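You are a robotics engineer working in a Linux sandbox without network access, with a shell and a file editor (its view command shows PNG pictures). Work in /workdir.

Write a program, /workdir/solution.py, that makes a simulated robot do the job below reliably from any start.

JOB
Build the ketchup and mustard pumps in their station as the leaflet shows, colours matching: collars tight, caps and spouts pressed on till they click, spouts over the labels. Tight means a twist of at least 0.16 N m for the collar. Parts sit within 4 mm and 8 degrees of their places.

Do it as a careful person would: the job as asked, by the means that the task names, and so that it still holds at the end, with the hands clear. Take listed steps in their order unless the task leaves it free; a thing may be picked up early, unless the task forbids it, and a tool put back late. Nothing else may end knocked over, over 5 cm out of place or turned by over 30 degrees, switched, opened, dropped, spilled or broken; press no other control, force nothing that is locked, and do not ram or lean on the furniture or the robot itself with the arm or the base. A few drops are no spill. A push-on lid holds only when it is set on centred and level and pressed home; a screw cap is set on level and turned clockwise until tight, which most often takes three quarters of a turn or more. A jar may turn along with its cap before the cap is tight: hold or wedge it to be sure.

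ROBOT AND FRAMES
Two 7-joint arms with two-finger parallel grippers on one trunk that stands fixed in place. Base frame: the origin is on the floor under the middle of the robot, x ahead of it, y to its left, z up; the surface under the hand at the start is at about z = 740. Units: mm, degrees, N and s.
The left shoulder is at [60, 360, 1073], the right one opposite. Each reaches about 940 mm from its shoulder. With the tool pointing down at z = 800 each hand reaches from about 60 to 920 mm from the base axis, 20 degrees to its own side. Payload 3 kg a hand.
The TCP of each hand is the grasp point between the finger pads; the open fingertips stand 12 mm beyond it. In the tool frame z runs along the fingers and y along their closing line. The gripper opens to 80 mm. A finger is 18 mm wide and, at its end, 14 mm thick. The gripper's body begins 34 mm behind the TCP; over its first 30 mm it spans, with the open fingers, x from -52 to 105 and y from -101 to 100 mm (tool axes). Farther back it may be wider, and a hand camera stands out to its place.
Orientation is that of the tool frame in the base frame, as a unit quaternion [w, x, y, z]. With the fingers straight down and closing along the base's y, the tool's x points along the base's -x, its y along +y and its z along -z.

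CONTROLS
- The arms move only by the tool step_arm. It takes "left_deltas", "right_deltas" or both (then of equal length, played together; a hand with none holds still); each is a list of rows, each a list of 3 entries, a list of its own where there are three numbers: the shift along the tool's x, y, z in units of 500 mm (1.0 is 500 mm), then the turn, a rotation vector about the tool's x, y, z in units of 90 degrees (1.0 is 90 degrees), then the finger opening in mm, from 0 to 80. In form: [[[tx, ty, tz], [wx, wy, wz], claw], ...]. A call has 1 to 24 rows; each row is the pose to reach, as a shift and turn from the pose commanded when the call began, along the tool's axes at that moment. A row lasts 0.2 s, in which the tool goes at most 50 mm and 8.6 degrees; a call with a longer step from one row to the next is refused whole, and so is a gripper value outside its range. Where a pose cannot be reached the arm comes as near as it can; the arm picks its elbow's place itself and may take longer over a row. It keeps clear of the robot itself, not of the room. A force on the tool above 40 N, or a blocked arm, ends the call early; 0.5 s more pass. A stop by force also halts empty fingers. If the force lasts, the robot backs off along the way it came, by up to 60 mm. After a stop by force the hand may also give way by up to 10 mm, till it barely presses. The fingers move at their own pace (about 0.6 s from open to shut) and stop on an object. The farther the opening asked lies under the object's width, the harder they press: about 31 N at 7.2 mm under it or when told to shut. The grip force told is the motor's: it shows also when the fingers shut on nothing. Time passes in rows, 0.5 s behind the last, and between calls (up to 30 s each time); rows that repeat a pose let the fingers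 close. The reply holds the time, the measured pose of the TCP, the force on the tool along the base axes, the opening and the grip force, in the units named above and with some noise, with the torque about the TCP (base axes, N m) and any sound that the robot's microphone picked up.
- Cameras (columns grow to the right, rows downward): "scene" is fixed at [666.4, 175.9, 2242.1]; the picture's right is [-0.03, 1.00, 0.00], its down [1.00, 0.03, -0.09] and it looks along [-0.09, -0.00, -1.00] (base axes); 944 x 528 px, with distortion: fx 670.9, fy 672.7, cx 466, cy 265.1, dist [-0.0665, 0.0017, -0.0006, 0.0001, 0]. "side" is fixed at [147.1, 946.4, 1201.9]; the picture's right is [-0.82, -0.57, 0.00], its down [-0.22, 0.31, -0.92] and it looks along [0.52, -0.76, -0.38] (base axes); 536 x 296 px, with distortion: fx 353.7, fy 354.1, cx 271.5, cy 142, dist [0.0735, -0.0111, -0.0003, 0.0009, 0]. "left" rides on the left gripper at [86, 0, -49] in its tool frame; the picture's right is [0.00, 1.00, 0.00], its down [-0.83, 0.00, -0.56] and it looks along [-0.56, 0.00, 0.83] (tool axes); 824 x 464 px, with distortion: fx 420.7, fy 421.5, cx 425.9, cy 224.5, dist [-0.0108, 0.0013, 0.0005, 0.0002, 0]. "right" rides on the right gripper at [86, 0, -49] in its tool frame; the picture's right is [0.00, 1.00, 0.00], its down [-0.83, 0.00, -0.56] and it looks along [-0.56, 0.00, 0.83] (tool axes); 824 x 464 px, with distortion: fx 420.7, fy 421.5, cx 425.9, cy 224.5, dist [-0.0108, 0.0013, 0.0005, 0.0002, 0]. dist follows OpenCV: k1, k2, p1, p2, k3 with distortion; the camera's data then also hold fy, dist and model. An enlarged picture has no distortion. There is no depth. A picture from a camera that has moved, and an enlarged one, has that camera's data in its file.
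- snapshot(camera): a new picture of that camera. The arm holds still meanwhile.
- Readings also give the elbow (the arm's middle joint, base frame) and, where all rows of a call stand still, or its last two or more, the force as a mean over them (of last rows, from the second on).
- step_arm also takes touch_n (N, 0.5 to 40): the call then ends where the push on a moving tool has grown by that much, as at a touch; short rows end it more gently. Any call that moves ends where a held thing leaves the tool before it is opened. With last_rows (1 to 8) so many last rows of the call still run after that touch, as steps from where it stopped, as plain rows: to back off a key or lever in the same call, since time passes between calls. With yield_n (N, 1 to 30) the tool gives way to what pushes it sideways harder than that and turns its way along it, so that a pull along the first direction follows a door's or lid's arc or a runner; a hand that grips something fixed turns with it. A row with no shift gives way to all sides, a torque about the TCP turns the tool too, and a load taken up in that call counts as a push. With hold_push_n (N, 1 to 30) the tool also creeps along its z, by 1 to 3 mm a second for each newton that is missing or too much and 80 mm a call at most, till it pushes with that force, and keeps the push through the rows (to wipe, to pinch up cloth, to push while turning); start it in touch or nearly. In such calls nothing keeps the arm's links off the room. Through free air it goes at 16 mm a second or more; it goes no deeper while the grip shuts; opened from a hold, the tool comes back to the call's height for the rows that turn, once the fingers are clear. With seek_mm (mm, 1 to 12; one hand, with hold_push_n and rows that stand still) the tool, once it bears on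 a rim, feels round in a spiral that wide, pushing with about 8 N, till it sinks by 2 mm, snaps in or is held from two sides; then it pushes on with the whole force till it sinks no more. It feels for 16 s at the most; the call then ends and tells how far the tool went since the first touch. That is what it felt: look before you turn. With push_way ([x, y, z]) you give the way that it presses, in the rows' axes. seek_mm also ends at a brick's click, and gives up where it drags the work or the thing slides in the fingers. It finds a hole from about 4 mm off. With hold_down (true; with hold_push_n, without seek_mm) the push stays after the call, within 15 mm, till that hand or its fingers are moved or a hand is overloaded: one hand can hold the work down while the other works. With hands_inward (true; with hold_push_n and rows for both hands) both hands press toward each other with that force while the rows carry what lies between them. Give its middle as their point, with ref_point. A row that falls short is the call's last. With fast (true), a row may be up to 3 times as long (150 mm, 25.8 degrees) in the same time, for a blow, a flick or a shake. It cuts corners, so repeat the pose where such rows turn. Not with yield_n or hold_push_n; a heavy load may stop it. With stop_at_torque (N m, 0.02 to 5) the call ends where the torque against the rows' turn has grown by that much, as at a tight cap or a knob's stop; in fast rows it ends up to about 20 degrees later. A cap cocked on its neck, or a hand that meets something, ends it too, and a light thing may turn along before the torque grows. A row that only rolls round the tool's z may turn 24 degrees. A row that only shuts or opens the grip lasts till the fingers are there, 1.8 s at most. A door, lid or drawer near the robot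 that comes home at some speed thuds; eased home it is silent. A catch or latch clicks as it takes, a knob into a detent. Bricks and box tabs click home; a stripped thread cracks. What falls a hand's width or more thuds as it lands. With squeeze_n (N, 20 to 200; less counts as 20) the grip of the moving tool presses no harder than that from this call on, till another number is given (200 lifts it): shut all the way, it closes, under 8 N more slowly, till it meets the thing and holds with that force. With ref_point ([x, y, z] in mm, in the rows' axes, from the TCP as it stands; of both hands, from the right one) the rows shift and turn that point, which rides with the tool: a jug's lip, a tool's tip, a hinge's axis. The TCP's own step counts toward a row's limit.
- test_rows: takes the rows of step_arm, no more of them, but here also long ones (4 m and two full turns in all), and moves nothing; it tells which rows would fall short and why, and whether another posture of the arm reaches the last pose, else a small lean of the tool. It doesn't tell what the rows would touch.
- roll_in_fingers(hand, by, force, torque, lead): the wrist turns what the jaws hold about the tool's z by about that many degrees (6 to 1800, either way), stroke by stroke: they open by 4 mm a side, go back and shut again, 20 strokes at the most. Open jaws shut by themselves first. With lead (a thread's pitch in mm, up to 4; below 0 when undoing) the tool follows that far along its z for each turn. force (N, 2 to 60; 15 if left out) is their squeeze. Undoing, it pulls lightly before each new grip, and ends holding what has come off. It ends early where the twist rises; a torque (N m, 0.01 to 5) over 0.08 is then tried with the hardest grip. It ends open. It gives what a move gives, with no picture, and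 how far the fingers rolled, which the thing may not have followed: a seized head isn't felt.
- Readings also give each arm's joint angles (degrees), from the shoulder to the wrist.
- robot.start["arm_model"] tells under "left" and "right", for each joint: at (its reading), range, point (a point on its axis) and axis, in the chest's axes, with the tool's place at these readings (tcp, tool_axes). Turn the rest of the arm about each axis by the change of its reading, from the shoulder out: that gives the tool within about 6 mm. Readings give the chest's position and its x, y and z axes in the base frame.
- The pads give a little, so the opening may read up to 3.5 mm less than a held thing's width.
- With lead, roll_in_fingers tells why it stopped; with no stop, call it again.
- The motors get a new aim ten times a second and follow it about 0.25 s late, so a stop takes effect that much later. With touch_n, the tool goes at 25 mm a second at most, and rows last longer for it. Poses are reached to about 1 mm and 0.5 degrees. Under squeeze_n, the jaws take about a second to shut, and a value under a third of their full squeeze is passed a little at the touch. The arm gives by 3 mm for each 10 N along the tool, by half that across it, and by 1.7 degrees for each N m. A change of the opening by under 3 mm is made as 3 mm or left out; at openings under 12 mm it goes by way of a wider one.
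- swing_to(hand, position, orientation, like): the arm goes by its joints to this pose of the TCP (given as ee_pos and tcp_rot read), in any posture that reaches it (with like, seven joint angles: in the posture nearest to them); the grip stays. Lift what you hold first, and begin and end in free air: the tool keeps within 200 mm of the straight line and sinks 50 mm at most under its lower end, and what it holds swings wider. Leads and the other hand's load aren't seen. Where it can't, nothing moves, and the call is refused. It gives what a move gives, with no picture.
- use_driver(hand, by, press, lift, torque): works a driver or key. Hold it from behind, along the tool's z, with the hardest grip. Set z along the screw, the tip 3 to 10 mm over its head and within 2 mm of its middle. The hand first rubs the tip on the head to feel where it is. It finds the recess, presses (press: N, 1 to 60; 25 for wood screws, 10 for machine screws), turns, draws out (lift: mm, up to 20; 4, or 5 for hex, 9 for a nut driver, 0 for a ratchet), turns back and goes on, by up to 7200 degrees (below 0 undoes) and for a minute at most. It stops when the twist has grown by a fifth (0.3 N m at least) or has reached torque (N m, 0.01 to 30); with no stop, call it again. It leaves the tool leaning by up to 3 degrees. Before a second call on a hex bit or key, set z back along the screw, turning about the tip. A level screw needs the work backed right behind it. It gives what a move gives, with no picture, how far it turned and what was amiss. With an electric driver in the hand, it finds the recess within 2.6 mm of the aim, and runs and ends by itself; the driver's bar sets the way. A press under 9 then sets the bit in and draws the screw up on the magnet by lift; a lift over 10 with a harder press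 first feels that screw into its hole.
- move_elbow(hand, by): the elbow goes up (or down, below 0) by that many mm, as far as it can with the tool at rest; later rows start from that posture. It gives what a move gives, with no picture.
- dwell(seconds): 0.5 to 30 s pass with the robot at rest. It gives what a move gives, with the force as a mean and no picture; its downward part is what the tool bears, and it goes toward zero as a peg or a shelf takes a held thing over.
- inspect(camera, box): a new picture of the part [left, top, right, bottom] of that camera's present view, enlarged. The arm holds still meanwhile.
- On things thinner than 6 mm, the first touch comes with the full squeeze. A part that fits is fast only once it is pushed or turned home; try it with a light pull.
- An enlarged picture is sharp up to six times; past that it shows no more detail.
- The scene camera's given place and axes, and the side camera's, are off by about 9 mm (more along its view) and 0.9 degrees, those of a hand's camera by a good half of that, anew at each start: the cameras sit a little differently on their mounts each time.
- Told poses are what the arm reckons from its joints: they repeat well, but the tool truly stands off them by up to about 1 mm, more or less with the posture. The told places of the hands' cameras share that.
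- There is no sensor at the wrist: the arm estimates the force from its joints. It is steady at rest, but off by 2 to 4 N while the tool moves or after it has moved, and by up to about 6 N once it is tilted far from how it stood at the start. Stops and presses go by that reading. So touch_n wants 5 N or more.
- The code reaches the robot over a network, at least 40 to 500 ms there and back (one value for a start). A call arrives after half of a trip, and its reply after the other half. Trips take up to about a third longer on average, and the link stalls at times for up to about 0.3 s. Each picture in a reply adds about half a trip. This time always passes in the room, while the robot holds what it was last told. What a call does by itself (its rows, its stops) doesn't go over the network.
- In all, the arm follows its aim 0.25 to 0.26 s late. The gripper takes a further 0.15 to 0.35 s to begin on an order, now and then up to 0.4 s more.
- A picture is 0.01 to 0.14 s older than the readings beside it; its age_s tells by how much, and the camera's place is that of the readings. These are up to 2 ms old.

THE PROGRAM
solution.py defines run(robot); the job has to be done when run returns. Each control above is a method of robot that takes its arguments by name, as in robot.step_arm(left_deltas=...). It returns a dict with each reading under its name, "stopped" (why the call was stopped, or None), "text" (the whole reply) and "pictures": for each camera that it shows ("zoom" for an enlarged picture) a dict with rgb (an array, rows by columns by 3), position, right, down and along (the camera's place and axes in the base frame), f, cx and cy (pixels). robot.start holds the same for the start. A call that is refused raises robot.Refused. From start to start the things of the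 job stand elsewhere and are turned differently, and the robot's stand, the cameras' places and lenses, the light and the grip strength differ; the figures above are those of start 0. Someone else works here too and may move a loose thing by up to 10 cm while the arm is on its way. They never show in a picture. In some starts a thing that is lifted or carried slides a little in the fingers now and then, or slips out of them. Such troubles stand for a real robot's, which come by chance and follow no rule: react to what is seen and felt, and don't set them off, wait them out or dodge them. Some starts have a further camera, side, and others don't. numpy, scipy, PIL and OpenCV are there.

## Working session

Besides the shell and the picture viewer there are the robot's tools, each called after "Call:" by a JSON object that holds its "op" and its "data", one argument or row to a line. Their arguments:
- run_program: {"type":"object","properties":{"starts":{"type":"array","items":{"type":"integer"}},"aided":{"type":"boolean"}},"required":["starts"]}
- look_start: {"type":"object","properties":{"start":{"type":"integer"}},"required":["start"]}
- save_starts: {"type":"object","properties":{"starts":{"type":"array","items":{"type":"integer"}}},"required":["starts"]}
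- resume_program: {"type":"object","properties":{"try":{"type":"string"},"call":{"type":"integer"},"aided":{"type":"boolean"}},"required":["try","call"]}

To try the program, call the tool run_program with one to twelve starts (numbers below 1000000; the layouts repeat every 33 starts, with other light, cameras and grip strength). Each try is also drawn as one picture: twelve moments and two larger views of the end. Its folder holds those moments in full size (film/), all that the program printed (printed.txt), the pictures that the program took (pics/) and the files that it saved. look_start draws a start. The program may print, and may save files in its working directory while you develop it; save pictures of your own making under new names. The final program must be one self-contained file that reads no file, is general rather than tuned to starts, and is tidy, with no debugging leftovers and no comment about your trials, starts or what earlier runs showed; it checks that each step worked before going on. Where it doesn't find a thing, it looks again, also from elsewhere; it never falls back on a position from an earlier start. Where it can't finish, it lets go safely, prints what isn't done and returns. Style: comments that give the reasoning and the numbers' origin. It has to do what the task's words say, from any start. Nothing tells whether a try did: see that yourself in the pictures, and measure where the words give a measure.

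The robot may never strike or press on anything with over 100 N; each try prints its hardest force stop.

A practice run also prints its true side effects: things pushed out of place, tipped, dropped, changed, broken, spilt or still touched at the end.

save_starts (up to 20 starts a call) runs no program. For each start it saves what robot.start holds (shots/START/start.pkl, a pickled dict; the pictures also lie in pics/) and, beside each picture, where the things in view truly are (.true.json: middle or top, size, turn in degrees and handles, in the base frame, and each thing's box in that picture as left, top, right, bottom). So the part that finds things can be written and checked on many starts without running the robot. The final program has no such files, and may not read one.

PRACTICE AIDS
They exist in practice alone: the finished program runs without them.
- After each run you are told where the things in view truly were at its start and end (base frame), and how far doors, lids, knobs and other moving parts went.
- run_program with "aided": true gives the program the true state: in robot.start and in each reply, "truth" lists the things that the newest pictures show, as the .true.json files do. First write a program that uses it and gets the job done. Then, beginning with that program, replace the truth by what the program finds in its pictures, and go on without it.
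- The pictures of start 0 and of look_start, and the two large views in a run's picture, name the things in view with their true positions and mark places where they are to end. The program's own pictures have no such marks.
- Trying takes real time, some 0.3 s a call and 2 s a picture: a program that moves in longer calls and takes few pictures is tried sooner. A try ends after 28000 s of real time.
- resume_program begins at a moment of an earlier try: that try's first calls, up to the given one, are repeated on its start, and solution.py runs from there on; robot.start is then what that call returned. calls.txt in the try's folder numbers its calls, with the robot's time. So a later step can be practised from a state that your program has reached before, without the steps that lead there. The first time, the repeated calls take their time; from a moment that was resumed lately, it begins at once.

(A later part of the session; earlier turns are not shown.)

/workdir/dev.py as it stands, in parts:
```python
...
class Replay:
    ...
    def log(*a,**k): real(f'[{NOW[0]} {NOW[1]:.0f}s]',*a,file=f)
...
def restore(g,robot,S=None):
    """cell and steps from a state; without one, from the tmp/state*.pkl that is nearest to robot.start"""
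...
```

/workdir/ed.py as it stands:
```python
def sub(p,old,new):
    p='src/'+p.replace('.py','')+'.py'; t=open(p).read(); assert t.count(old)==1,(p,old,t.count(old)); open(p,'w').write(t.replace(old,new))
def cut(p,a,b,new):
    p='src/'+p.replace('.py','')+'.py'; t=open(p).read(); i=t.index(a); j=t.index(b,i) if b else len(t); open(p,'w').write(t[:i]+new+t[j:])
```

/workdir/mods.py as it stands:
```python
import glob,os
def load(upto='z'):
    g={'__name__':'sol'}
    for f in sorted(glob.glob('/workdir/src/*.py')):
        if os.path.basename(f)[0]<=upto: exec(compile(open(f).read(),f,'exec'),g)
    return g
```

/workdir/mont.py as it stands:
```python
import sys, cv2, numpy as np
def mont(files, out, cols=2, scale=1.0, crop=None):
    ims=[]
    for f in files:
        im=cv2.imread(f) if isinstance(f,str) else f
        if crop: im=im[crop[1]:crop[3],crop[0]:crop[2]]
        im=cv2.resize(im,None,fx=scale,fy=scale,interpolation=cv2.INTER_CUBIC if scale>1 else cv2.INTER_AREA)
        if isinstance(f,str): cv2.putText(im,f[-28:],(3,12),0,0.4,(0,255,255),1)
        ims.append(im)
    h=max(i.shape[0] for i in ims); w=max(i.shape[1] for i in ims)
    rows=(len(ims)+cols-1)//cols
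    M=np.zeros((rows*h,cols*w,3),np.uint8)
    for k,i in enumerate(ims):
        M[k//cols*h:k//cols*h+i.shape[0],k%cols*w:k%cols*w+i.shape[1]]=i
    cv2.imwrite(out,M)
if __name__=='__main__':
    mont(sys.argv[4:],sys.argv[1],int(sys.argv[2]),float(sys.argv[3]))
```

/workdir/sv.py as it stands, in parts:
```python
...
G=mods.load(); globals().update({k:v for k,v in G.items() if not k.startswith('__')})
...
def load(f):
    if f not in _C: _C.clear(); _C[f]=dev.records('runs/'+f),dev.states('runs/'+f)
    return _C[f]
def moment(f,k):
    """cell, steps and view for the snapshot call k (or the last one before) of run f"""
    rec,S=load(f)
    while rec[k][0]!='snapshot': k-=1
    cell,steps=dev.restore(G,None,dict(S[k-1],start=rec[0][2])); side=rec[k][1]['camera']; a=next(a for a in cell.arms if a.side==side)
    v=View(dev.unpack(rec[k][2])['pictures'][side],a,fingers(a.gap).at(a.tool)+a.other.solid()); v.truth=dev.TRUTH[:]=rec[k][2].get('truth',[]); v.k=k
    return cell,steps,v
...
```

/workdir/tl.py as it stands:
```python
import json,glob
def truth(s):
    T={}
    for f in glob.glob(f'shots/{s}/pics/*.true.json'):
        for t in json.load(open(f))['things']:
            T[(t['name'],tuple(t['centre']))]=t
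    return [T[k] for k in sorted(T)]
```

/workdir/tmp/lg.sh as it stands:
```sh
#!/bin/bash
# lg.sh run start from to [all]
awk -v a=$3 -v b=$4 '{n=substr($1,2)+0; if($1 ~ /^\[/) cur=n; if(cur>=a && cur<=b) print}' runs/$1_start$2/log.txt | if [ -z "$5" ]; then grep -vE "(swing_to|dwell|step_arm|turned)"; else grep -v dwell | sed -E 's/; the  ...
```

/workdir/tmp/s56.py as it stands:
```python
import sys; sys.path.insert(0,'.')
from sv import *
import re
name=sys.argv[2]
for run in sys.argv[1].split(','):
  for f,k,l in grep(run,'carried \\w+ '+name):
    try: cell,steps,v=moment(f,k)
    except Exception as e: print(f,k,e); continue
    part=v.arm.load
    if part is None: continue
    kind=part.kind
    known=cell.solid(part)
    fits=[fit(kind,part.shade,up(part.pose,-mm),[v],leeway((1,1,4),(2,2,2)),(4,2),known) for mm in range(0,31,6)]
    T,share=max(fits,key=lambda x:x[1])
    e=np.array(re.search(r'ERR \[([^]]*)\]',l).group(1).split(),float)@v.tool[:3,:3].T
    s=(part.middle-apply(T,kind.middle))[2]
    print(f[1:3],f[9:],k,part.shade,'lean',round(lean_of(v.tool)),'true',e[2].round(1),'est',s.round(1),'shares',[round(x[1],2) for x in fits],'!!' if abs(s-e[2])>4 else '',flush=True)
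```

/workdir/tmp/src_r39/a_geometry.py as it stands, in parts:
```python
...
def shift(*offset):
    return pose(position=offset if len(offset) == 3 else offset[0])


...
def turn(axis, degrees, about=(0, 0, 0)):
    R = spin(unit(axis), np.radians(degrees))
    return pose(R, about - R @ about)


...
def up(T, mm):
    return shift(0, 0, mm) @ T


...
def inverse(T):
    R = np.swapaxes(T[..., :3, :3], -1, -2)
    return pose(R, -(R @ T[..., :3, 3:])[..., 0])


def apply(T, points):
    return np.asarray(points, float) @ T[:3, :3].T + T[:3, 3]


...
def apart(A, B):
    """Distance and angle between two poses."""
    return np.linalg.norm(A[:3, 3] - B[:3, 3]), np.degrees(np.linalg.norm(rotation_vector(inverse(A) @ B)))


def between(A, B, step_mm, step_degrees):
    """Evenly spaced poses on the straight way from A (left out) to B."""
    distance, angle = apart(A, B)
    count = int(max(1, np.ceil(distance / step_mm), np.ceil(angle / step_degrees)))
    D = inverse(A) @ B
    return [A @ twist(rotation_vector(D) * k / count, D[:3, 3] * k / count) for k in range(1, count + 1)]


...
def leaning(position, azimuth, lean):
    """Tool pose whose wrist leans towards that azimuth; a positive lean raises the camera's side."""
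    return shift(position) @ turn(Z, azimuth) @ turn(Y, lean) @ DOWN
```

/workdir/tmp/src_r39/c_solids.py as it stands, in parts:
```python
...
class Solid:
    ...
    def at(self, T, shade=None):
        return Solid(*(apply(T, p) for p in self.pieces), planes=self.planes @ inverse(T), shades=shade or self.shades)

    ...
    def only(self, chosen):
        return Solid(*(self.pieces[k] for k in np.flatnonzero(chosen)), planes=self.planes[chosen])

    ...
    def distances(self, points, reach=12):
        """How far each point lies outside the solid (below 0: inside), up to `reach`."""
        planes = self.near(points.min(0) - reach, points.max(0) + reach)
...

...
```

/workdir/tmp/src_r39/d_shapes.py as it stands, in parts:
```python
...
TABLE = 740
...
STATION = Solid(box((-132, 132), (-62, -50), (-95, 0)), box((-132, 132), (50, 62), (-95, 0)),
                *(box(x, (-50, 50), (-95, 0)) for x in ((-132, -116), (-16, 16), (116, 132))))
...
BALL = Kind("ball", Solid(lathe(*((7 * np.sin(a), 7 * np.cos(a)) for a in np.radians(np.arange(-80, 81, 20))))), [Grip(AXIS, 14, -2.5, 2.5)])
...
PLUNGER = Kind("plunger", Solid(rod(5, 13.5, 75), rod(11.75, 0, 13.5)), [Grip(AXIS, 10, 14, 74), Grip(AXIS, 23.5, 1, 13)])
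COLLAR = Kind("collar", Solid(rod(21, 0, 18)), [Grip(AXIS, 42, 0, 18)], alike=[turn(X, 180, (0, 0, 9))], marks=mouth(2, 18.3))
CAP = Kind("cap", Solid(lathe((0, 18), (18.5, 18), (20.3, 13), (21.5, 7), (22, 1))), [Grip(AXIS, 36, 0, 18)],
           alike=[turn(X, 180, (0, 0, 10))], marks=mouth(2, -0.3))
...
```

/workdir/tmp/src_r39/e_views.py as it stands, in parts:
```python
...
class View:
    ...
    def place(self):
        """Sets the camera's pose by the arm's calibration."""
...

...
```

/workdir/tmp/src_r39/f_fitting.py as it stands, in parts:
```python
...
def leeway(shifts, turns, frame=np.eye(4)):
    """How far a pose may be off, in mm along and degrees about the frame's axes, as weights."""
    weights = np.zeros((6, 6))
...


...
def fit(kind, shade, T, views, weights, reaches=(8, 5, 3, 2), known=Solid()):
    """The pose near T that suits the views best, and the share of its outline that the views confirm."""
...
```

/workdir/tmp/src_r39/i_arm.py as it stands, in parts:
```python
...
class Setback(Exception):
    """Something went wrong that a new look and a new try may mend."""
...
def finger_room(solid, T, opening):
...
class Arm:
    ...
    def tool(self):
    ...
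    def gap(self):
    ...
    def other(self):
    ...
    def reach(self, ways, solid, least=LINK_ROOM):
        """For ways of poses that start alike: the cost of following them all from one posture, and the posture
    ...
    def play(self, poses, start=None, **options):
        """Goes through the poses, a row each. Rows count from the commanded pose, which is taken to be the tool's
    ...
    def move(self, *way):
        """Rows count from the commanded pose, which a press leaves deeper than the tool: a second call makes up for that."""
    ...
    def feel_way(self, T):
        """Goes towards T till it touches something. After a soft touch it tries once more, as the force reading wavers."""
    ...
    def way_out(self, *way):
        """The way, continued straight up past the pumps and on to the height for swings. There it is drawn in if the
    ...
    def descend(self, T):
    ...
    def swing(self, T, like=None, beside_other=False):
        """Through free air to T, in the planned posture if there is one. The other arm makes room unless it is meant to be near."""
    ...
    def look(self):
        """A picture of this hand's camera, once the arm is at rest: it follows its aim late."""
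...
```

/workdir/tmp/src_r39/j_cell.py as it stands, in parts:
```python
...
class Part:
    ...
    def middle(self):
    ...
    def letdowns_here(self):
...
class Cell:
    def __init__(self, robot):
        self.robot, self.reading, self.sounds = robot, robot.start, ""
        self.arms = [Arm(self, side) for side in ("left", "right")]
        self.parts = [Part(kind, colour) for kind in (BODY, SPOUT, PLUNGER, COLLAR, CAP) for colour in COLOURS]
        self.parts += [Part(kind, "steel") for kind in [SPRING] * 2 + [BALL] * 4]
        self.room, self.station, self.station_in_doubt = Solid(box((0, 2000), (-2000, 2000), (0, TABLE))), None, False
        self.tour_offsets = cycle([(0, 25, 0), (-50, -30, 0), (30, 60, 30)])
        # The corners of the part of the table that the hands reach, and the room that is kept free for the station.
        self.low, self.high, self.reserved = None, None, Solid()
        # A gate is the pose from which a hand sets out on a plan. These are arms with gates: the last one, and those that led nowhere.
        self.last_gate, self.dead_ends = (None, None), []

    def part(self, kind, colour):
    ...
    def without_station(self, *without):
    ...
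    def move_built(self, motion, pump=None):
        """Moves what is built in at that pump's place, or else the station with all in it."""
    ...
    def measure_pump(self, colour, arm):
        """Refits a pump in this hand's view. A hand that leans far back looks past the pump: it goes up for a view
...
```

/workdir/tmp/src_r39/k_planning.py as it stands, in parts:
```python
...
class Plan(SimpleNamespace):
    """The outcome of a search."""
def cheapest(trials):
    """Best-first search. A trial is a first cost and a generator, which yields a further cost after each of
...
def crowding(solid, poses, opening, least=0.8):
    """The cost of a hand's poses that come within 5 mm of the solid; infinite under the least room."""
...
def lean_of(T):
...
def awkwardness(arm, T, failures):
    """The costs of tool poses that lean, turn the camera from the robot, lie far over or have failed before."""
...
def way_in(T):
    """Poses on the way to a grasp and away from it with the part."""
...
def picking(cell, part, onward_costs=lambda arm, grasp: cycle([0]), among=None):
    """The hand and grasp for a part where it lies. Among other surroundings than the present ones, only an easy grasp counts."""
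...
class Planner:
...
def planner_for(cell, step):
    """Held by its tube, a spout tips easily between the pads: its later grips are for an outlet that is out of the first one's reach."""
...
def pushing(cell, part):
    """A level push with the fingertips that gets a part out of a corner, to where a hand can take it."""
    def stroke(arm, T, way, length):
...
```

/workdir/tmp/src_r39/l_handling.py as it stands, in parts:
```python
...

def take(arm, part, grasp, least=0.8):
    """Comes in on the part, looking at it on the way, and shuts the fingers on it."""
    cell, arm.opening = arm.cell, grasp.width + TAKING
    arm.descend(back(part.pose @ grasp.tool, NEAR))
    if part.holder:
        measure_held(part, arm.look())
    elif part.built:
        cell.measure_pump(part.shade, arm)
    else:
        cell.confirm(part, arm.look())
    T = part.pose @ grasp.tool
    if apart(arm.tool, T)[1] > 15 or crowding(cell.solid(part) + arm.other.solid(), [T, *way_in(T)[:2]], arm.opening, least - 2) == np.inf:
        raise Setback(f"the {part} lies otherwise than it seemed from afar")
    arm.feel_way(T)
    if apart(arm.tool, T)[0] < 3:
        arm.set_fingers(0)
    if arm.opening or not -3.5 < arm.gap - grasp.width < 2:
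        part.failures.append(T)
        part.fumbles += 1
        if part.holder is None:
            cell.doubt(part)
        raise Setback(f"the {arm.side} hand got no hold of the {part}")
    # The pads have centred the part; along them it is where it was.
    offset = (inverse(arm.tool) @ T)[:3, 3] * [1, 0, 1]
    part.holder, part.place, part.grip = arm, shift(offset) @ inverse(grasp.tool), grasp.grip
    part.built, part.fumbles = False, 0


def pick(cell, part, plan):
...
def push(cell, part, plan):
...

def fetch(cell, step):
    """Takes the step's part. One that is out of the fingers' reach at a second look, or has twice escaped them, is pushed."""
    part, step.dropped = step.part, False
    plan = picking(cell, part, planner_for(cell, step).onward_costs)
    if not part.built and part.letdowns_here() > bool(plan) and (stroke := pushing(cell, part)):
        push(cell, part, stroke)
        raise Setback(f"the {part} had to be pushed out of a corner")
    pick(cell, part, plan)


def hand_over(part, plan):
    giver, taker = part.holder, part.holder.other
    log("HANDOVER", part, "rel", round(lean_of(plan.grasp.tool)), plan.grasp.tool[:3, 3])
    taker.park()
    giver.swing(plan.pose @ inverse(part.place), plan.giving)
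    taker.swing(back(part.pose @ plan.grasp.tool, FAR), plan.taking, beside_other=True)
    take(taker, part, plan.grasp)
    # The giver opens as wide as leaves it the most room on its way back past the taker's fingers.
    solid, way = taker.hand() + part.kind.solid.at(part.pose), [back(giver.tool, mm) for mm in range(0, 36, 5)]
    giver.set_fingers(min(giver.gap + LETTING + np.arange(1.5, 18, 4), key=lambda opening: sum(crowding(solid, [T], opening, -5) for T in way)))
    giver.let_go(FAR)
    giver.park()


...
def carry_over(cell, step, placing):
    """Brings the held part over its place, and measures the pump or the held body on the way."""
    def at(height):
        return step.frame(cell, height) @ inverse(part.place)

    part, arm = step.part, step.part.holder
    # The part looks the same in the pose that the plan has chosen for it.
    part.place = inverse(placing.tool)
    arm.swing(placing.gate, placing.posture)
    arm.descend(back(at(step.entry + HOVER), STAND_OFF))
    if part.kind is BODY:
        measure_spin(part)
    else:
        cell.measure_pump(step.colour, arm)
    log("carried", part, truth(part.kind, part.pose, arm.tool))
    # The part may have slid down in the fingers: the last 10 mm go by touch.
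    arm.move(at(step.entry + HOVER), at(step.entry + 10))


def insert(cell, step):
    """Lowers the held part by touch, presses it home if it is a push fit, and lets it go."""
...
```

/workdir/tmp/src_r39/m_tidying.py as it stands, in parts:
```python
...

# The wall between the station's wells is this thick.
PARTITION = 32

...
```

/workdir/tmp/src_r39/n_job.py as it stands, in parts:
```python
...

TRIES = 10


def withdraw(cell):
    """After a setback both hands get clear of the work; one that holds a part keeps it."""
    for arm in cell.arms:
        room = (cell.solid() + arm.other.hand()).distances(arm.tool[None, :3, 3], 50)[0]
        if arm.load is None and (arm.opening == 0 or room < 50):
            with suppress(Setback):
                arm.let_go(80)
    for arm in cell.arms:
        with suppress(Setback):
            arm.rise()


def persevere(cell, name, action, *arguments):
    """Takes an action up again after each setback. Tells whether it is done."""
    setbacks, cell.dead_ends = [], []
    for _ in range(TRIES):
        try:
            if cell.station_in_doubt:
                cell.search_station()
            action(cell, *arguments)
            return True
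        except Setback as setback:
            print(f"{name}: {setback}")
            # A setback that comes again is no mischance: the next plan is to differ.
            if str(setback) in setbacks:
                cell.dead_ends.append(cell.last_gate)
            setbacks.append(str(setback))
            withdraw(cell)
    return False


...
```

```bash
cd /workdir && (python tmp/s56.py 036,038,039 spring > tmp/o56_s.txt 2>&1 & python tmp/s56.py 033,038,039 cap > tmp/o56_c.txt 2>&1; python tmp/s56.py 038,039 collar > tmp/o56_k.txt 2>&1 ; wait); for f in s c k; do wc -l tmp/o56_$f.txt; cat tmp/o56_$f.txt | sed 's/np.float64//g' | awk '{if($0 ~ /!!/ || $8>5) print}' | cut -c1-130 | head -24; done
```

```text
60 tmp/o56_s.txt
36 33 190 steel lean 30 true 0.3 est 5.9 shares [(0.04), (0.05), (0.02), (0.01), (0.02), (0.05)] !!
36 39 235 steel lean 0 true -0.1 est 4.7 shares [(0.51), (0.51), (0.44), (0.41), (0.4), (0.37)] !!
36 45 224 steel lean 0 true -0.1 est 5.1 shares [(0.16), (0.3), (0.28), (0.1), (0.13), (0.1)] !!
36 49 193 steel lean 0 true -0.4 est 6.2 shares [(0.53), (0.54), (0.53), (0.43), (0.34), (0.31)] !!
38 118 209 steel lean 60 true 1.2 est 5.5 shares [(0.26), (0.31), (0.29), (0.18), (0.09), (0.05)] !!
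38 118 228 steel lean 0 true 0.2 est 5.1 shares [(0.52), (0.57), (0.53), (0.44), (0.38), (0.38)] !!
38 119 353 steel lean 0 true 0.2 est 9.3 shares [(0.55), (0.56), (0.53), (0.53), (0.37), (0.28)] !!
38 124 207 steel lean 0 true 0.1 est 5.7 shares [(0.35), (0.4), (0.38), (0.33), (0.16), (0.15)] !!
38 127 175 steel lean 15 true 0.4 est 20.0 shares [(0.33), (0.33), (0.31), (0.39), (0.26), (0.33)] !!
38 127 193 steel lean 0 true 0.1 est 8.2 shares [(0.05), (0.19), (0.12), (0.0), (0.01), (0.03)] !!
38 128 396 steel lean 0 true -0.8 est 5.5 shares [(0.5), (0.51), (0.51), (0.48), (0.3), (0.29)] !!
38 128 415 steel lean 0 true -0.4 est 11.9 shares [(0.41), (0.5), (0.5), (0.53), (0.37), (0.28)] !!
39 125 177 steel lean 0 true 0.2 est 6.5 shares [(0.36), (0.4), (0.4), (0.28), (0.2), (0.2)] !!
39 125 196 steel lean 0 true 0.3 est 12.0 shares [(0.15), (0.21), (0.22), (0.24), (0.09), (0.08)] !!
39 126 329 steel lean 15 true 33.0 est 27.1 shares [(0.17), (0.23), (0.19), (0.24), (0.33), (0.32)] !!
39 126 345 steel lean 30 true 6.9 est 14.4 shares [(0.35), (0.45), (0.49), (0.47), (0.48), (0.41)] !!
39 129 194 steel lean 0 true 0.0 est 6.8 shares [(0.3), (0.32), (0.31), (0.28), (0.18), (0.16)] !!
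39 132 171 steel lean 0 true -0.1 est 4.7 shares [(0.24), (0.28), (0.23), (0.08), (0.06), (0.1)] !!
39 132 190 steel lean 30 true -0.6 est 5.6 shares [(0.02), (0.04), (0.04), (0.0), (0.01), (0.02)] !!
39 134 226 steel lean 30 true 0.1 est 10.5 shares [(0.23), (0.24), (0.26), (0.23), (0.16), (0.16)] !!
56 tmp/o56_c.txt
33 28 487 red lean 15 true 13.5 est 14.4 shares [(0.11), (0.64), (0.63), (0.65), (0.26), (0.23)] 
33 28 496 red lean 15 true 11.4 est 12.1 shares [(0.15), (0.63), (0.64), (0.66), (0.22), (0.2)] 
38 tmp/o56_k.txt
```

```bash
cd /workdir && cat ed.py && sed -n '/^def leaning/,/^def /p;/^def between/,/^def /p' src/a_geometry.py && sed -n '/^def find_station/,/^def /p' src/g_finding.py && cat build.py && sed -n '/^def restore/,/^def /p' dev.py && cat tmp/res.py
```

```text
def sub(p,old,new):
    p='src/'+p.replace('.py','')+'.py'; t=open(p).read(); assert t.count(old)==1,(p,old,t.count(old)); open(p,'w').write(t.replace(old,new))
def cut(p,a,b,new):
    p='src/'+p.replace('.py','')+'.py'; t=open(p).read(); i=t.index(a); j=t.index(b,i) if b else len(t); open(p,'w').write(t[:i]+new+t[j:])
def between(A, B, step_mm, step_degrees):
    """Evenly spaced poses on the straight way from A (left out) to B."""
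    distance, angle = apart(A, B)
    count = int(max(1, np.ceil(distance / step_mm), np.ceil(angle / step_degrees)))
    D = inverse(A) @ B
    return [A @ twist(rotation_vector(D) * k / count, D[:3, 3] * k / count) for k in range(1, count + 1)]


def aligned(T, direction):
def leaning(position, azimuth, lean):
    """Tool pose whose wrist leans towards that azimuth; a positive lean raises the camera's side."""
    return shift(position) @ turn(Z, azimuth) @ turn(Y, lean) @ DOWN
def find_station(views, low, high, least=0.28):
    """The station by the outer edge of its top, turned so that the labels fit; None if that edge has too little
    contrast. An empty station gives about 0.5, one with pumps in it 0.2."""
    edges, grid = level(views, "edge", low, high, STATION_TOP, 1.5)
    # An edge at this very height leaves a thin line; all else leaves broad smears, which the top-hat filter drops.
    lines = cv2.morphologyEx(edges, cv2.MORPH_TOPHAT, np.ones((5, 5)))
    drawing = frames(((-132, 132), (-62, 62), 1), ((-140, 140), (-70, 70), -1), ((-4, 4), (-50, 50), -1))
    T, contrast = match_drawing(lines, grid, *drawing, range(0, 180, 3))

    def labels_seen(T):
        seen = 0
        for colour, x in WELLS.items():
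            points = apply(T, np.mgrid[x - 35:x + 35:8j, -62:-61, -55:-30:4j].reshape(3, -1).T)
            for view in views:
                pixels = view.project(points)[0]
                if apply(inverse(T), view.eye)[1] < -62:
                    seen += np.sum(lookup(view.shade(colour, points[0]), pixels[None])[0] * view.covers(pixels))
        return seen

    return max(T, T @ turn(Z, 180), key=labels_seen) if contrast > least else None


def find_furniture(views, low, high):
"""build.py [dev|final] [main file]: joins src/*.py into solution.py"""
import glob,sys,re
mode=sys.argv[1]
text='\n\n'.join(open(f).read() for f in sorted(glob.glob('/workdir/src/*.py')))
if mode=='dev':
    if len(sys.argv)>2: text+='\n\n'+open(sys.argv[2]).read()
    text+="\n\n_run = run\n\n\ndef run(robot):\n    import sys\n    sys.path.insert(0, '/workdir')\n    import dev\n    dev.run(_run, robot, globals())\n"
else:
    text=re.sub(r'^ *log\(.*\n','',text,flags=re.M); assert 'log(' not in text.replace('np.log(','')
compile(text,'solution.py','exec'); open('/workdir/solution.py','w').write(text); print(len(text.splitlines()),'lines')
def restore(g,robot,S=None):
    """cell and steps from a state; without one, from the tmp/state*.pkl that is nearest to robot.start"""
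    import glob
    from types import SimpleNamespace
    if S is None:
        def off(S): return sum(np.abs(np.subtract(S['reading'][k],robot.start[k])).sum() for k in('left_ee_pos','right_ee_pos','time'))
        S=min((pickle.load(open(p,'rb')) for p in glob.glob('/workdir/tmp/state*.pkl')),key=off)
    cell=g['Cell'](SimpleNamespace(start=S['start'])); cell.reading=S['reading'] if robot is None or 'left_ee_pos' not in robot.start else robot.start
    if robot is not None: cell.robot=robot
    cell.room=g['Solid'](*S['room'],shades=S['shades']); cell.station,cell.low,cell.high=S['station'],S['low'],S['high']
    for a,v in zip(cell.arms,S['arms']): a.camera,a.offsets,a.opening=v
    for p,(place,h,w,p.built,p.clicked) in zip(cell.parts,S['parts']): p.place,p.holder,p.grip=place,None if h is None else cell.arms[h],None if w==0 else p.kind.grips[-1-w] if w<0 else [q for q in p.kind.grips if q.width==w][-1]
    steps=g['leaflet_steps']()
    for t,(k,t.turned) in zip(steps,S['steps']): t.part=None if k is None else cell.parts[k]
    return cell,steps
def state_at(folder,k):
def run(robot):
    import dev
    cell, steps = dev.restore(globals(), robot)
    step = next(s for s in steps if s.part is None or not s.part.built)
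    if step.kind is PLUNGER:
        step.part.letdowns = [step.part.middle]
    persevere(cell, step.name, carry_out, step, [])
```

```bash
cd /workdir && python - <<'E'
from ed import *
sub('l_handling','''def take(arm, part, grasp, least=0.8):''','''def measure_slide(part):
    """A part may have slid down between the pads. The picture tells that to 4 mm; a lesser slide is left to the touch."""
    view, known = part.holder.look(), part.holder.cell.solid(part)
    fits = [fit(part.kind, part.shade, up(part.pose, -mm), [view], leeway((1, 1, 4), 2), (4, 2), known) for mm in range(0, 31, 6)]
    T, share = max(fits, key=lambda found: found[1])
    log("slide", part, round(share, 2), round((part.pose - T)[2, 3], 1))
    if share > 0.45 and (slide := (part.pose - T)[2, 3]) > 6:
        part.pose = up(part.pose, -slide)


def take(arm, part, grasp, least=0.8):''')
sub('l_handling','''    """Brings the held part over its place, and measures the pump or the held body on the way."""''','''    """Brings the held part over its place, and measures the pump and the part's hold on the way."""''')
sub('l_handling','''        cell.measure_pump(step.colour, arm)
    log("carried"''','''        cell.measure_pump(step.colour, arm)
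    if part.kind in (PLUNGER, COLLAR, CAP):
        measure_slide(part)
    log("carried"''')
sub('l_handling','''        raise Setback(f"the {part} had to be pushed out of a corner")
''','''        raise Setback(f"the {part} had to be pushed out of a corner")
    if not part.built and part.letdowns_here() and plan is None and (stroke := shoving(cell, part)):
        shove_station(cell, stroke)
        raise Setback(f"the station had to be pushed away from the {part}")
''')
sub('j_cell','''        self.low, self.high, self.reserved = None, None, Solid()
''','''        self.low, self.high, self.reserved = None, None, Solid()
        # How far the station may still be pushed; nothing may end over 50 mm out of place.
        self.station_play = 42
''')
open('src/m_tidying.py','a').write('''

def shoving(cell, part):
    """If the part has rolled into the gap by the station's end: a push on that end which widens the gap. The fingers
    are open, so that the station slides straight."""
    def trial(arm, T):
        yield awkwardness(arm, T, []) + crowding(solid, [T, *way_in(T)], 50)
        end = motion @ shift(-finger_room(STATION.at(frame), T, 50) * frame[:3, 0]) @ T
        yield crowding(others, [*between(T, end, 10, 10), *way_in(end)], 50)
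        cost, posture = arm.reach(ways := [arm.way_out(T), arm.way_out(T, end)], solid)
        yield cost
        yield Plan(arm=arm, tool=T, end=end, motion=motion, gate=ways[0][-1], posture=posture)

    frame = max(cell.station, cell.station @ turn(Z, 180), key=lambda T: apply(inverse(T), part.middle)[0])
    solid, others = cell.solid(), cell.without_station(*(other for other in cell.parts if other.built))
    skin, things = apply(frame, STATION.skin(10)), others.only(others.high[:, 2] > TABLE)
    length = len(list(takewhile(lambda mm: things.distances(skin - mm * frame[:3, 0])[skin @ frame[:3, 0] < frame[:3, 3] @ frame[:3, 0]].min() > 3,
                                range(cell.station_play))))
    if length < 15 or STATION.at(frame).distances(part.middle[None], 60)[0] > 50 or apply(inverse(frame), part.middle)[0] < 132:
        return None
    motion = shift(-length * frame[:3, 0])
    return cheapest((0, trial(arm, frame @ leaning((x, 0, -10), azimuth, lean)))
                    for arm, x, azimuth, lean in product(cell.arms, (146, 150), (0, 180), (0, 15, -15)))


def shove_station(cell, plan):
    arm, cell.station_play, cell.station_in_doubt = plan.arm, 0, True
    arm.swing(plan.gate, plan.posture)
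    arm.opening = 50
    arm.descend(up(plan.tool, 30))
    arm.feel_way(plan.tool)
    if apart(arm.tool, plan.tool)[0] < 3:
        arm.play(between(arm.tool, plan.end, 4, 4))
        cell.move_built(plan.motion)
        # Fingers that still bear on the wall would lift it.
        arm.move(between(plan.end, plan.tool, 10, 10)[0])
''')
cut('n_job','TRIES = 10','def withdraw','''# An action is given up after so many setbacks in all, or of one kind.
TRIES, SAME_TRIES = 16, 6


''')
sub('n_job','''    for _ in range(TRIES):
        try:''','''    while len(setbacks) < TRIES and max(map(setbacks.count, setbacks), default=0) < SAME_TRIES:
        try:''')
E
sed -n 1,40p src/a_geometry.py; sed -n '/    def distances/,/^    def /p' src/c_solids.py
```

```text
import heapq
import re
from contextlib import suppress
from copy import copy
from dataclasses import dataclass
from functools import cached_property, lru_cache
from itertools import cycle, islice, pairwise, product
from types import SimpleNamespace

import cv2
import numpy as np
from scipy.ndimage import gaussian_filter, map_coordinates
from scipy.optimize import differential_evolution, least_squares, minimize
from scipy.spatial.transform import Rotation

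# ----------------------------------------------------------------------------------------------
# Geometry. A pose is a 4 x 4 matrix in mm; angles are degrees unless a name says otherwise.
# ----------------------------------------------------------------------------------------------

X, Y, Z = np.eye(3)


def unit(v):
    v = np.asarray(v, float)
    return v / np.maximum(np.linalg.norm(v, axis=-1, keepdims=True), 1e-12)


def pose(rotation=np.eye(3), position=(0, 0, 0)):
    T = np.zeros(np.broadcast_shapes(np.shape(rotation)[:-2], np.shape(position)[:-1]) + (4, 4))
    T[..., :3, :3], T[..., :3, 3], T[..., 3, 3] = rotation, position, 1
    return T


def shift(*offset):
    return pose(position=offset if len(offset) == 3 else offset[0])


def spin(axis, radians):
    """Rotation matrices about one unit axis (Rodrigues' formula)."""
    K = np.array([[0, -axis[2], axis[1]], [axis[2], 0, -axis[0]], [-axis[1], axis[0], 0]])
    def distances(self, points, reach=12):
        """How far each point lies outside the solid (below 0: inside), up to `reach`."""
        planes = self.near(points.min(0) - reach, points.max(0) + reach)
        return (planes[..., :3] @ points.T + planes[..., 3:]).max(1).min(0, initial=reach)

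    def far_distances(self, points, reach):
```

```bash
cd /workdir && python - <<'E'
from ed import *
cut('m_tidying','def shoving','def shove_station','''def shoving(cell, part):
    """If the part has rolled into the gap by the station's end: a push on that end which widens the gap. The fingers
    are open, so that the station slides straight."""
    def trial(arm, T):
        yield awkwardness(arm, T, []) + crowding(solid, [T, *way_in(T)], SHOVING)
        end = shift((length + finger_room(STATION.at(frame), T, SHOVING)) * way) @ T
        yield crowding(others, [*between(T, end, 10, 10), *way_in(end)], SHOVING)
        cost, posture = arm.reach(ways := [arm.way_out(T), arm.way_out(T, end)], solid)
        yield cost
        yield Plan(arm=arm, tool=T, end=end, motion=shift(length * way), gate=ways[0][-1], posture=posture)

    # This frame's x points to the part's side.
    frame = max(cell.station, cell.station @ turn(Z, 180), key=lambda T: apply(inverse(T), part.middle)[0])
    solid, others = cell.solid(), cell.without_station(*(other for other in cell.parts if other.built))
    way, far_end = -frame[:3, 0], apply(frame, np.mgrid[-132:-131, -62:63:4, -92:0:4].reshape(3, -1).T)
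    length = next((mm for mm in range(cell.station_play) if others.distances(far_end + mm * way).min() < 2.5), cell.station_play)
    x, y, _ = apply(inverse(frame), part.middle)
    stands = product(cell.arms, (146, 150), (0, 180), (0, 15, -15)) if length > 15 and 132 < x < 190 and abs(y) < 90 else []
    return cheapest((0, trial(arm, frame @ leaning((stand, 0, -10), azimuth, lean))) for arm, stand, azimuth, lean in stands)


''')
sub('m_tidying','arm.opening = 50','arm.opening = SHOVING')
sub('m_tidying','''# The wall between the station's wells is this thick.
PARTITION = 32''','''# The wall between the station's wells is this thick, and the fingers open this wide to push the station.
PARTITION, SHOVING = 32, 50''')
E
cat > tmp/s57.py <<'E'
import sys; sys.path.insert(0,'.')
from sv import *
import time
rec,S=load('039_start156')
for k in (349,822):
    kk=min(S,key=lambda q:abs(q-k)); print(kk)
    cell,steps=dev.restore(G,None,dict(S[kk],start=rec[0][2]))
    b=[p for p in cell.parts if p.kind is BALL and not p.built and (p.pose is None or abs(p.middle[0]-732)<5)][0]; b.pose=shift(732,307,747)
    print([(str(p),p.middle.round()) for p in cell.parts if not p.built and p.pose is not None])
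    t=time.time(); p=shoving(cell,b); print('shove',p and (p.arm.side,p.cost,p.tool,p.end[:3,3],p.motion[:3,3]),time.time()-t)
    if p:
        cell.move_built(p.motion); t=time.time(); q=picking(cell,b); print(q and (q.cost,q.least,lean_of(q.grasp.tool)),time.time()-t)
E
python tmp/s57.py; grep -n -E "plunger" runs/033_start24/log.txt | cut -c1-170 | tail -12
```

```text
349
[('red spout', array([848., 345., 758.])), ('yellow spout', array([ 596., -148.,  765.])), ('red plunger', array([718., 328., 794.])), ('yellow plunger', array([592., 180., 785.])), ('red collar', array([521., 401., 749.])), ('yellow collar', array([ 608., -317.,  749.])), ('red cap', array([ 671., -116.,  759.])), ('yellow cap', array([554.,  24., 752.])), ('steel spring', array([595.,  84., 775.])), ('steel spring', array([807., 107., 775.])), ('steel ball', array([ 637., -174.,  755.])), ('steel ball', array([601., 262., 747.])), ('steel ball', array([732., 307., 747.]))]
shove ('left', np.float64(0.12808705732153275), array([[ -0. ,   1. ,   0. , 698.7],
       [  1. ,   0. ,   0. , 307.3],
       [  0. ,   0. ,  -1. , 825. ],
       [  0. ,   0. ,   0. ,   1. ]]), array([700.5, 261.4, 825. ]), array([  1.6, -42. ,  -0. ])) 0.215362548828125
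None 17.48281955718994
822
[('red spout', array([848., 345., 758.])), ('yellow spout', array([ 596., -148.,  765.])), ('steel ball', array([732., 307., 747.]))]
shove ('left', np.float64(0.048087057321532796), array([[ -0. ,   1. ,   0. , 698.6],
       [  1. ,   0. ,   0. , 311.3],
       [  0. ,   0. ,  -1. , 825. ],
       [  0. ,   0. ,   0. ,   1. ]]), array([700.5, 261.9, 825. ]), array([  1.6, -42. ,  -0. ])) 0.0666499137878418
(np.float64(1.602514185584672), -3.5, np.float64(0.017412033354848307)) 14.67489767074585
444:[471 1079s] confirm red plunger [695.2 306.4 752.4] 0.81 moved [0.1 0.1 0.4] ERR [ 0.6  0.2 -0.4] tilt 95/97
447:[473 1084s] PRINT red pump's plunger: the left hand got no hold of the red plunger
462:[493 1114s] found red plunger [695.  306.2 753.3] [-98.   15.8 -11.9] 0.78 ERR [-0.8  0.1 -0.2] tilt 97/97
463:[493 1114s] PICK red plunger left cost 10.6 lean 33 rel 64 [ 0.6 -6.3 52.8] 10 -3.5
467:[497 1153s] confirm red plunger [694.9 306.1 753.7] 0.83 moved [-0.2  0.2  0.2] ERR [-0.7  0.2 -0.6] tilt 97/97
470:[499 1158s] PRINT red pump's plunger: the left hand got no hold of the red plunger
485:[519 1191s] found red plunger [694.9 306.4 753.5] [-97.9  15.9 -12.4] 0.78 ERR [-0.8  0.4 -0.1] tilt 97/97
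486:[519 1191s] PICK red plunger left cost 13.0 lean 30 rel 67 [ 0.2 -7.3 58.2] 10 -3.5
490:[523 1229s] confirm red plunger [695. 306. 754.] 0.83 moved [0.  0.5 0.3] ERR [-0.4  0.3 -0.7] tilt 97/97
493:[525 1234s] PRINT red pump's plunger: the left hand got no hold of the red plunger
555:[615 1382s] PRINT red pump's plunger: the red plunger is nowhere to be seen
614:[699 1537s] PRINT red pump's plunger: the red plunger is nowhere to be seen
```

```bash
cd /workdir && python - <<'E'
from ed import *
cut('l_handling','def fetch(cell, step):','def hand_over','''def fetch(cell, step):
    """Takes the step's part. One that is out of the fingers' reach at a second look, or has twice escaped them, is
    pushed into the open, or else the station is pushed away from it."""
    part, step.dropped = step.part, False
    plan = picking(cell, part, planner_for(cell, step).onward_costs)
    if not part.built and part.letdowns_here() > bool(plan):
        if stroke := pushing(cell, part):
            push(cell, part, stroke)
            raise Setback(f"the {part} had to be pushed out of a corner")
        if stroke := shoving(cell, part):
            part.letdowns.clear()
            shove_station(cell, stroke)
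            raise Setback(f"the station had to be pushed away from the {part}")
    pick(cell, part, plan)


''')
E
cat > tmp/main_shove.py <<'E'
_carry_out = carry_out


def carry_out(cell, step, hemmed):
    if step.name == "red pump's outlet ball" and cell.station_play:
        fake = Part(BALL, "steel")
        for x in (-146, 146):
            fake.place = cell.station @ shift(x, 0, -88)
            if stroke := shoving(cell, fake):
                log("SHOVE", stroke.arm.side, stroke.cost, stroke.tool[:3, 3], stroke.motion[:3, 3], lean_of(stroke.tool))
                shove_station(cell, stroke)
                raise Setback("test shove")
        cell.station_play = 0
    _carry_out(cell, step, hemmed)
E
python build.py dev tmp/main_shove.py && rm -rf tmp/src_r40 && cp -r src tmp/src_r40 && grep -n "2300\|nowhere" dev.py; sed -n '/^def run/,$p' dev.py | head -50
python - <<'E'
import sys; sys.path.insert(0,'/workdir')
from sv import *
cell,steps,v=moment('039_start126',451)
p=v.arm.load; v.arm.look=lambda: v
b=p.middle.copy(); G['log']=print; measure_slide(p); print(b-p.middle)
E
```

```text
2485 lines
79:        if sum('nowhere' in x for x in said)>=2 or NOW[1]>2300: raise End('cut short in dev')
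def run(main,robot,g):
    f=open('log.txt','a',buffering=1); real=print; t0=time.time(); cv2.setNumThreads(1)
    def log(*a,**k): real(f'[{NOW[0]} {NOW[1]:.0f}s]',*a,file=f)
    said=[]
    def both(*a,**k):
        log('PRINT',*a); real(*a); said.append(str(a))
        if sum('nowhere' in x for x in said)>=2 or NOW[1]>2300: raise End('cut short in dev')
    np.set_printoptions(precision=1,suppress=True,linewidth=170); g['log']=log; g['truth']=truth; g["print"]=both
    C,L=g['Cell'],g['leaflet_steps']
    def steps(): x=L(); LIVE.setdefault('steps',list(x)); return x
    g['Cell']=lambda r:LIVE.setdefault('cell',C(r)); g['leaflet_steps']=steps
    try: main(Recorder(robot))
    except End as e: real(e)
    except BaseException: log(traceback.format_exc()); raise
    finally:
        unlock(); import resource; log('real %.0f s, cpu %.0f s, rss %d MB'%(time.time()-t0,time.process_time(),resource.getrusage(0).ru_maxrss/1024))
def state(c,steps):
    P=c.parts
    return dict(reading={k:v for k,v in c.reading.items() if k not in('pictures','truth','text')},room=c.room.pieces,shades=list(c.room.shades),station=c.station,low=c.low,high=c.high,
      arms=[(a.camera,a.offsets,a.opening) for a in c.arms],parts=[(p.place,None if p.holder is None else c.arms.index(p.holder),0 if p.grip is None else -1-p.kind.grips.index(p.grip),p.built,p.clicked) for p in P],
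      steps=[(None if t.part is None else P.index(t.part),t.turned) for t in steps])
def states(folder):
    """state after call k (as it was when call k+1 began)"""
    out={}; room=None
    with open(folder+'/states.pkl','rb') as f:
        while True:
            try: k,S=pickle.load(f)
            except (EOFError,pickle.UnpicklingError): return out
            room=S['room']=S['room'] or room; out[k]=S
def restore(g,robot,S=None):
    """cell and steps from a state; without one, from the tmp/state*.pkl that is nearest to robot.start"""
    import glob
    from types import SimpleNamespace
    if S is None:
        def off(S): return sum(np.abs(np.subtract(S['reading'][k],robot.start[k])).sum() for k in('left_ee_pos','right_ee_pos','time'))
        S=min((pickle.load(open(p,'rb')) for p in glob.glob('/workdir/tmp/state*.pkl')),key=off)
    cell=g['Cell'](SimpleNamespace(start=S['start'])); cell.reading=S['reading'] if robot is None or 'left_ee_pos' not in robot.start else robot.start
    if robot is not None: cell.robot=robot
    cell.room=g['Solid'](*S['room'],shades=S['shades']); cell.station,cell.low,cell.high=S['station'],S['low'],S['high']
    for a,v in zip(cell.arms,S['arms']): a.camera,a.offsets,a.opening=v
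    for p,(place,h,w,p.built,p.clicked) in zip(cell.parts,S['parts']): p.place,p.holder,p.grip=place,None if h is None else cell.arms[h],None if w==0 else p.kind.grips[-1-w] if w<0 else [q for q in p.kind.grips if q.width==w][-1]
    steps=g['leaflet_steps']()
    for t,(k,t.turned) in zip(steps,S['steps']): t.part=None if k is None else cell.parts[k]
    return cell,steps
def state_at(folder,k):
    with open(folder+'/rec.pkl','rb') as f: start=pickle.load(f)[2]
    return dict(states(folder)[k],start={n:v for n,v in start.items() if n!='pictures'})
slide red plunger 0.71 19.7
[ 0.   0.  19.7]
```

```bash
cd /workdir && for d in runs/039_start*; do echo "== $d $(tail -1 $d/log.txt | cut -c1-80)"; grep PRINT $d/log.txt | cut -c1-130 | grep -v "Both" | head -8; done | grep -v "^\[.*steel ball" | head -60; grep -n -B8 "no hold of the red collar" runs/039_start122/log.txt | cut -c1-170
```

```text
== runs/039_start122 [793 1413s] real 2673 s, cpu 230 s, rss 256 MB
[257 442s] PRINT red pump's collar: the right hand got no hold of the red collar
[667 1167s] PRINT red pump's spout: the red spout lies otherwise than it seemed from afar
[693 1215s] PRINT red pump's spout: the red spout has to be taken anew
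== runs/039_start125 [619 1147s] real 2252 s, cpu 154 s, rss 298 MB
== runs/039_start126 [984 2118s] real 3559 s, cpu 266 s, rss 279 MB
[334 674s] PRINT red pump's spring: the steel spring didn't go in
[349 704s] PRINT red pump's spring: the steel spring didn't go in
[376 752s] PRINT red pump's spring: the steel spring has to be taken anew
[381 771s] PRINT red pump's spring: the steel spring isn't where it was
[455 927s] PRINT red pump's plunger: the red plunger didn't go in
[464 956s] PRINT red pump's plunger: the red plunger didn't go in
[491 1005s] PRINT red pump's plunger: the red plunger has to be taken anew
[507 1058s] PRINT red pump's plunger: the red plunger didn't go in
== runs/039_start129 [620 1137s] real 2352 s, cpu 162 s, rss 297 MB
== runs/039_start131 [630 1157s] real 2337 s, cpu 174 s, rss 299 MB
== runs/039_start132 [696 1486s] real 2812 s, cpu 236 s, rss 299 MB
[492 1017s] PRINT yellow pump's cap: the yellow cap has to be taken anew
[589 1236s] PRINT red pump's spout: the red spout has to be taken anew
== runs/039_start133 [656 1233s] real 2494 s, cpu 196 s, rss 293 MB
== runs/039_start134 [731 1474s] real 2749 s, cpu 274 s, rss 289 MB
[624 1258s] PRINT red pump's spout: the red spout has to be taken anew
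== runs/039_start156 [984 2285s] real 3929 s, cpu 932 s, rss 279 MB
[199 485s] PRINT yellow pump's body: the yellow body slipped out of the right hand
[389 921s] PRINT yellow pump's spring: the steel spring isn't where it was
[453 1044s] PRINT yellow pump's plunger: the yellow plunger isn't where it was
[681 1612s] PRINT red pump's cap: the red cap isn't where it was
== runs/039_start163 [723 1639s] real 2776 s, cpu 239 s, rss 287 MB
[165 384s] PRINT yellow pump's body: the yellow body slipped out of the right hand
[428 973s] PRINT yellow pump's collar: the yellow collar isn't where it was
265-[250 428s] PICK red collar right cost 1.4 lean 0 rel 0 [ 0.   0.  19.5] 42 0.8
266-[251 433s] right step_arm [ 673.3  -68.  1039.7] F [-0.5  0.9  0.9] M [11.  4.  2.] gap 17.0 
267-[252 434s] right swing_to [ 564.9  112.1 1039.5] F [0.5 2.1 0.9] M [ 2. -5. 12.] gap 17.0 
268-[253 436s] right step_arm [568.1 110.7 813.8] F [-1.3  1.2  0.4] M [-2. -2.  1.] gap 51.1 
269-[254 438s] right dwell [568.  110.8 814.3] F [-1.3  1.2  0.6] M [-2. -2.  2.] gap 51.1 
270-[255 438s] confirm red collar [566.6 110.9 739. ] 0.84 moved [0.4 0.4 1. ] ERR [ 0.4 -0.1  1. ] tilt 0/0
271-[256 441s] right step_arm [566.8 110.8 759.8] F [0.7 1.8 0.9] M [-5.  3.  1.] gap 51.1 
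272-[257 442s] right step_arm [566.7 110.7 759.7] F [0.6 1.8 0.9] M [-4.  4.  2.] gap 0.0 
273:[257 442s] PRINT red pump's collar: the right hand got no hold of the red collar
```

```bash
cd /workdir && python tmp/tr.py 039_start122 250 285 collar [566,110] | cut -c1-500; W=170 tmp/lg.sh 039 122 258 284 | head; grep -h "no hold" runs/03[6-9]*/printed.txt | sed 's/.*: //' | sort | uniq -c
```

```text
250:[567, 111, 749] y82.0 t0 | 256:[522, 78, 749] y79.0 t0
[279 473s] found red collar [522.1  78.2 738.2] [  0.2   1.2 100. ] 0.84 ERR [ 0.1  0.3 -1.8] tilt 1/0
[279 473s] PICK red collar right cost 1.3 lean 0 rel 0 [ 0.   0.  19.5] 42 0.8
[284 490s] confirm red collar [521.8  78.7 739.1] 0.84 moved [0.2 0.4 0.9] ERR [0.1 0.7 0.9] tilt 0/0
      1 the left hand got no hold of the steel ball
      1 the right hand got no hold of the red collar
      4 the right hand got no hold of the steel ball
```

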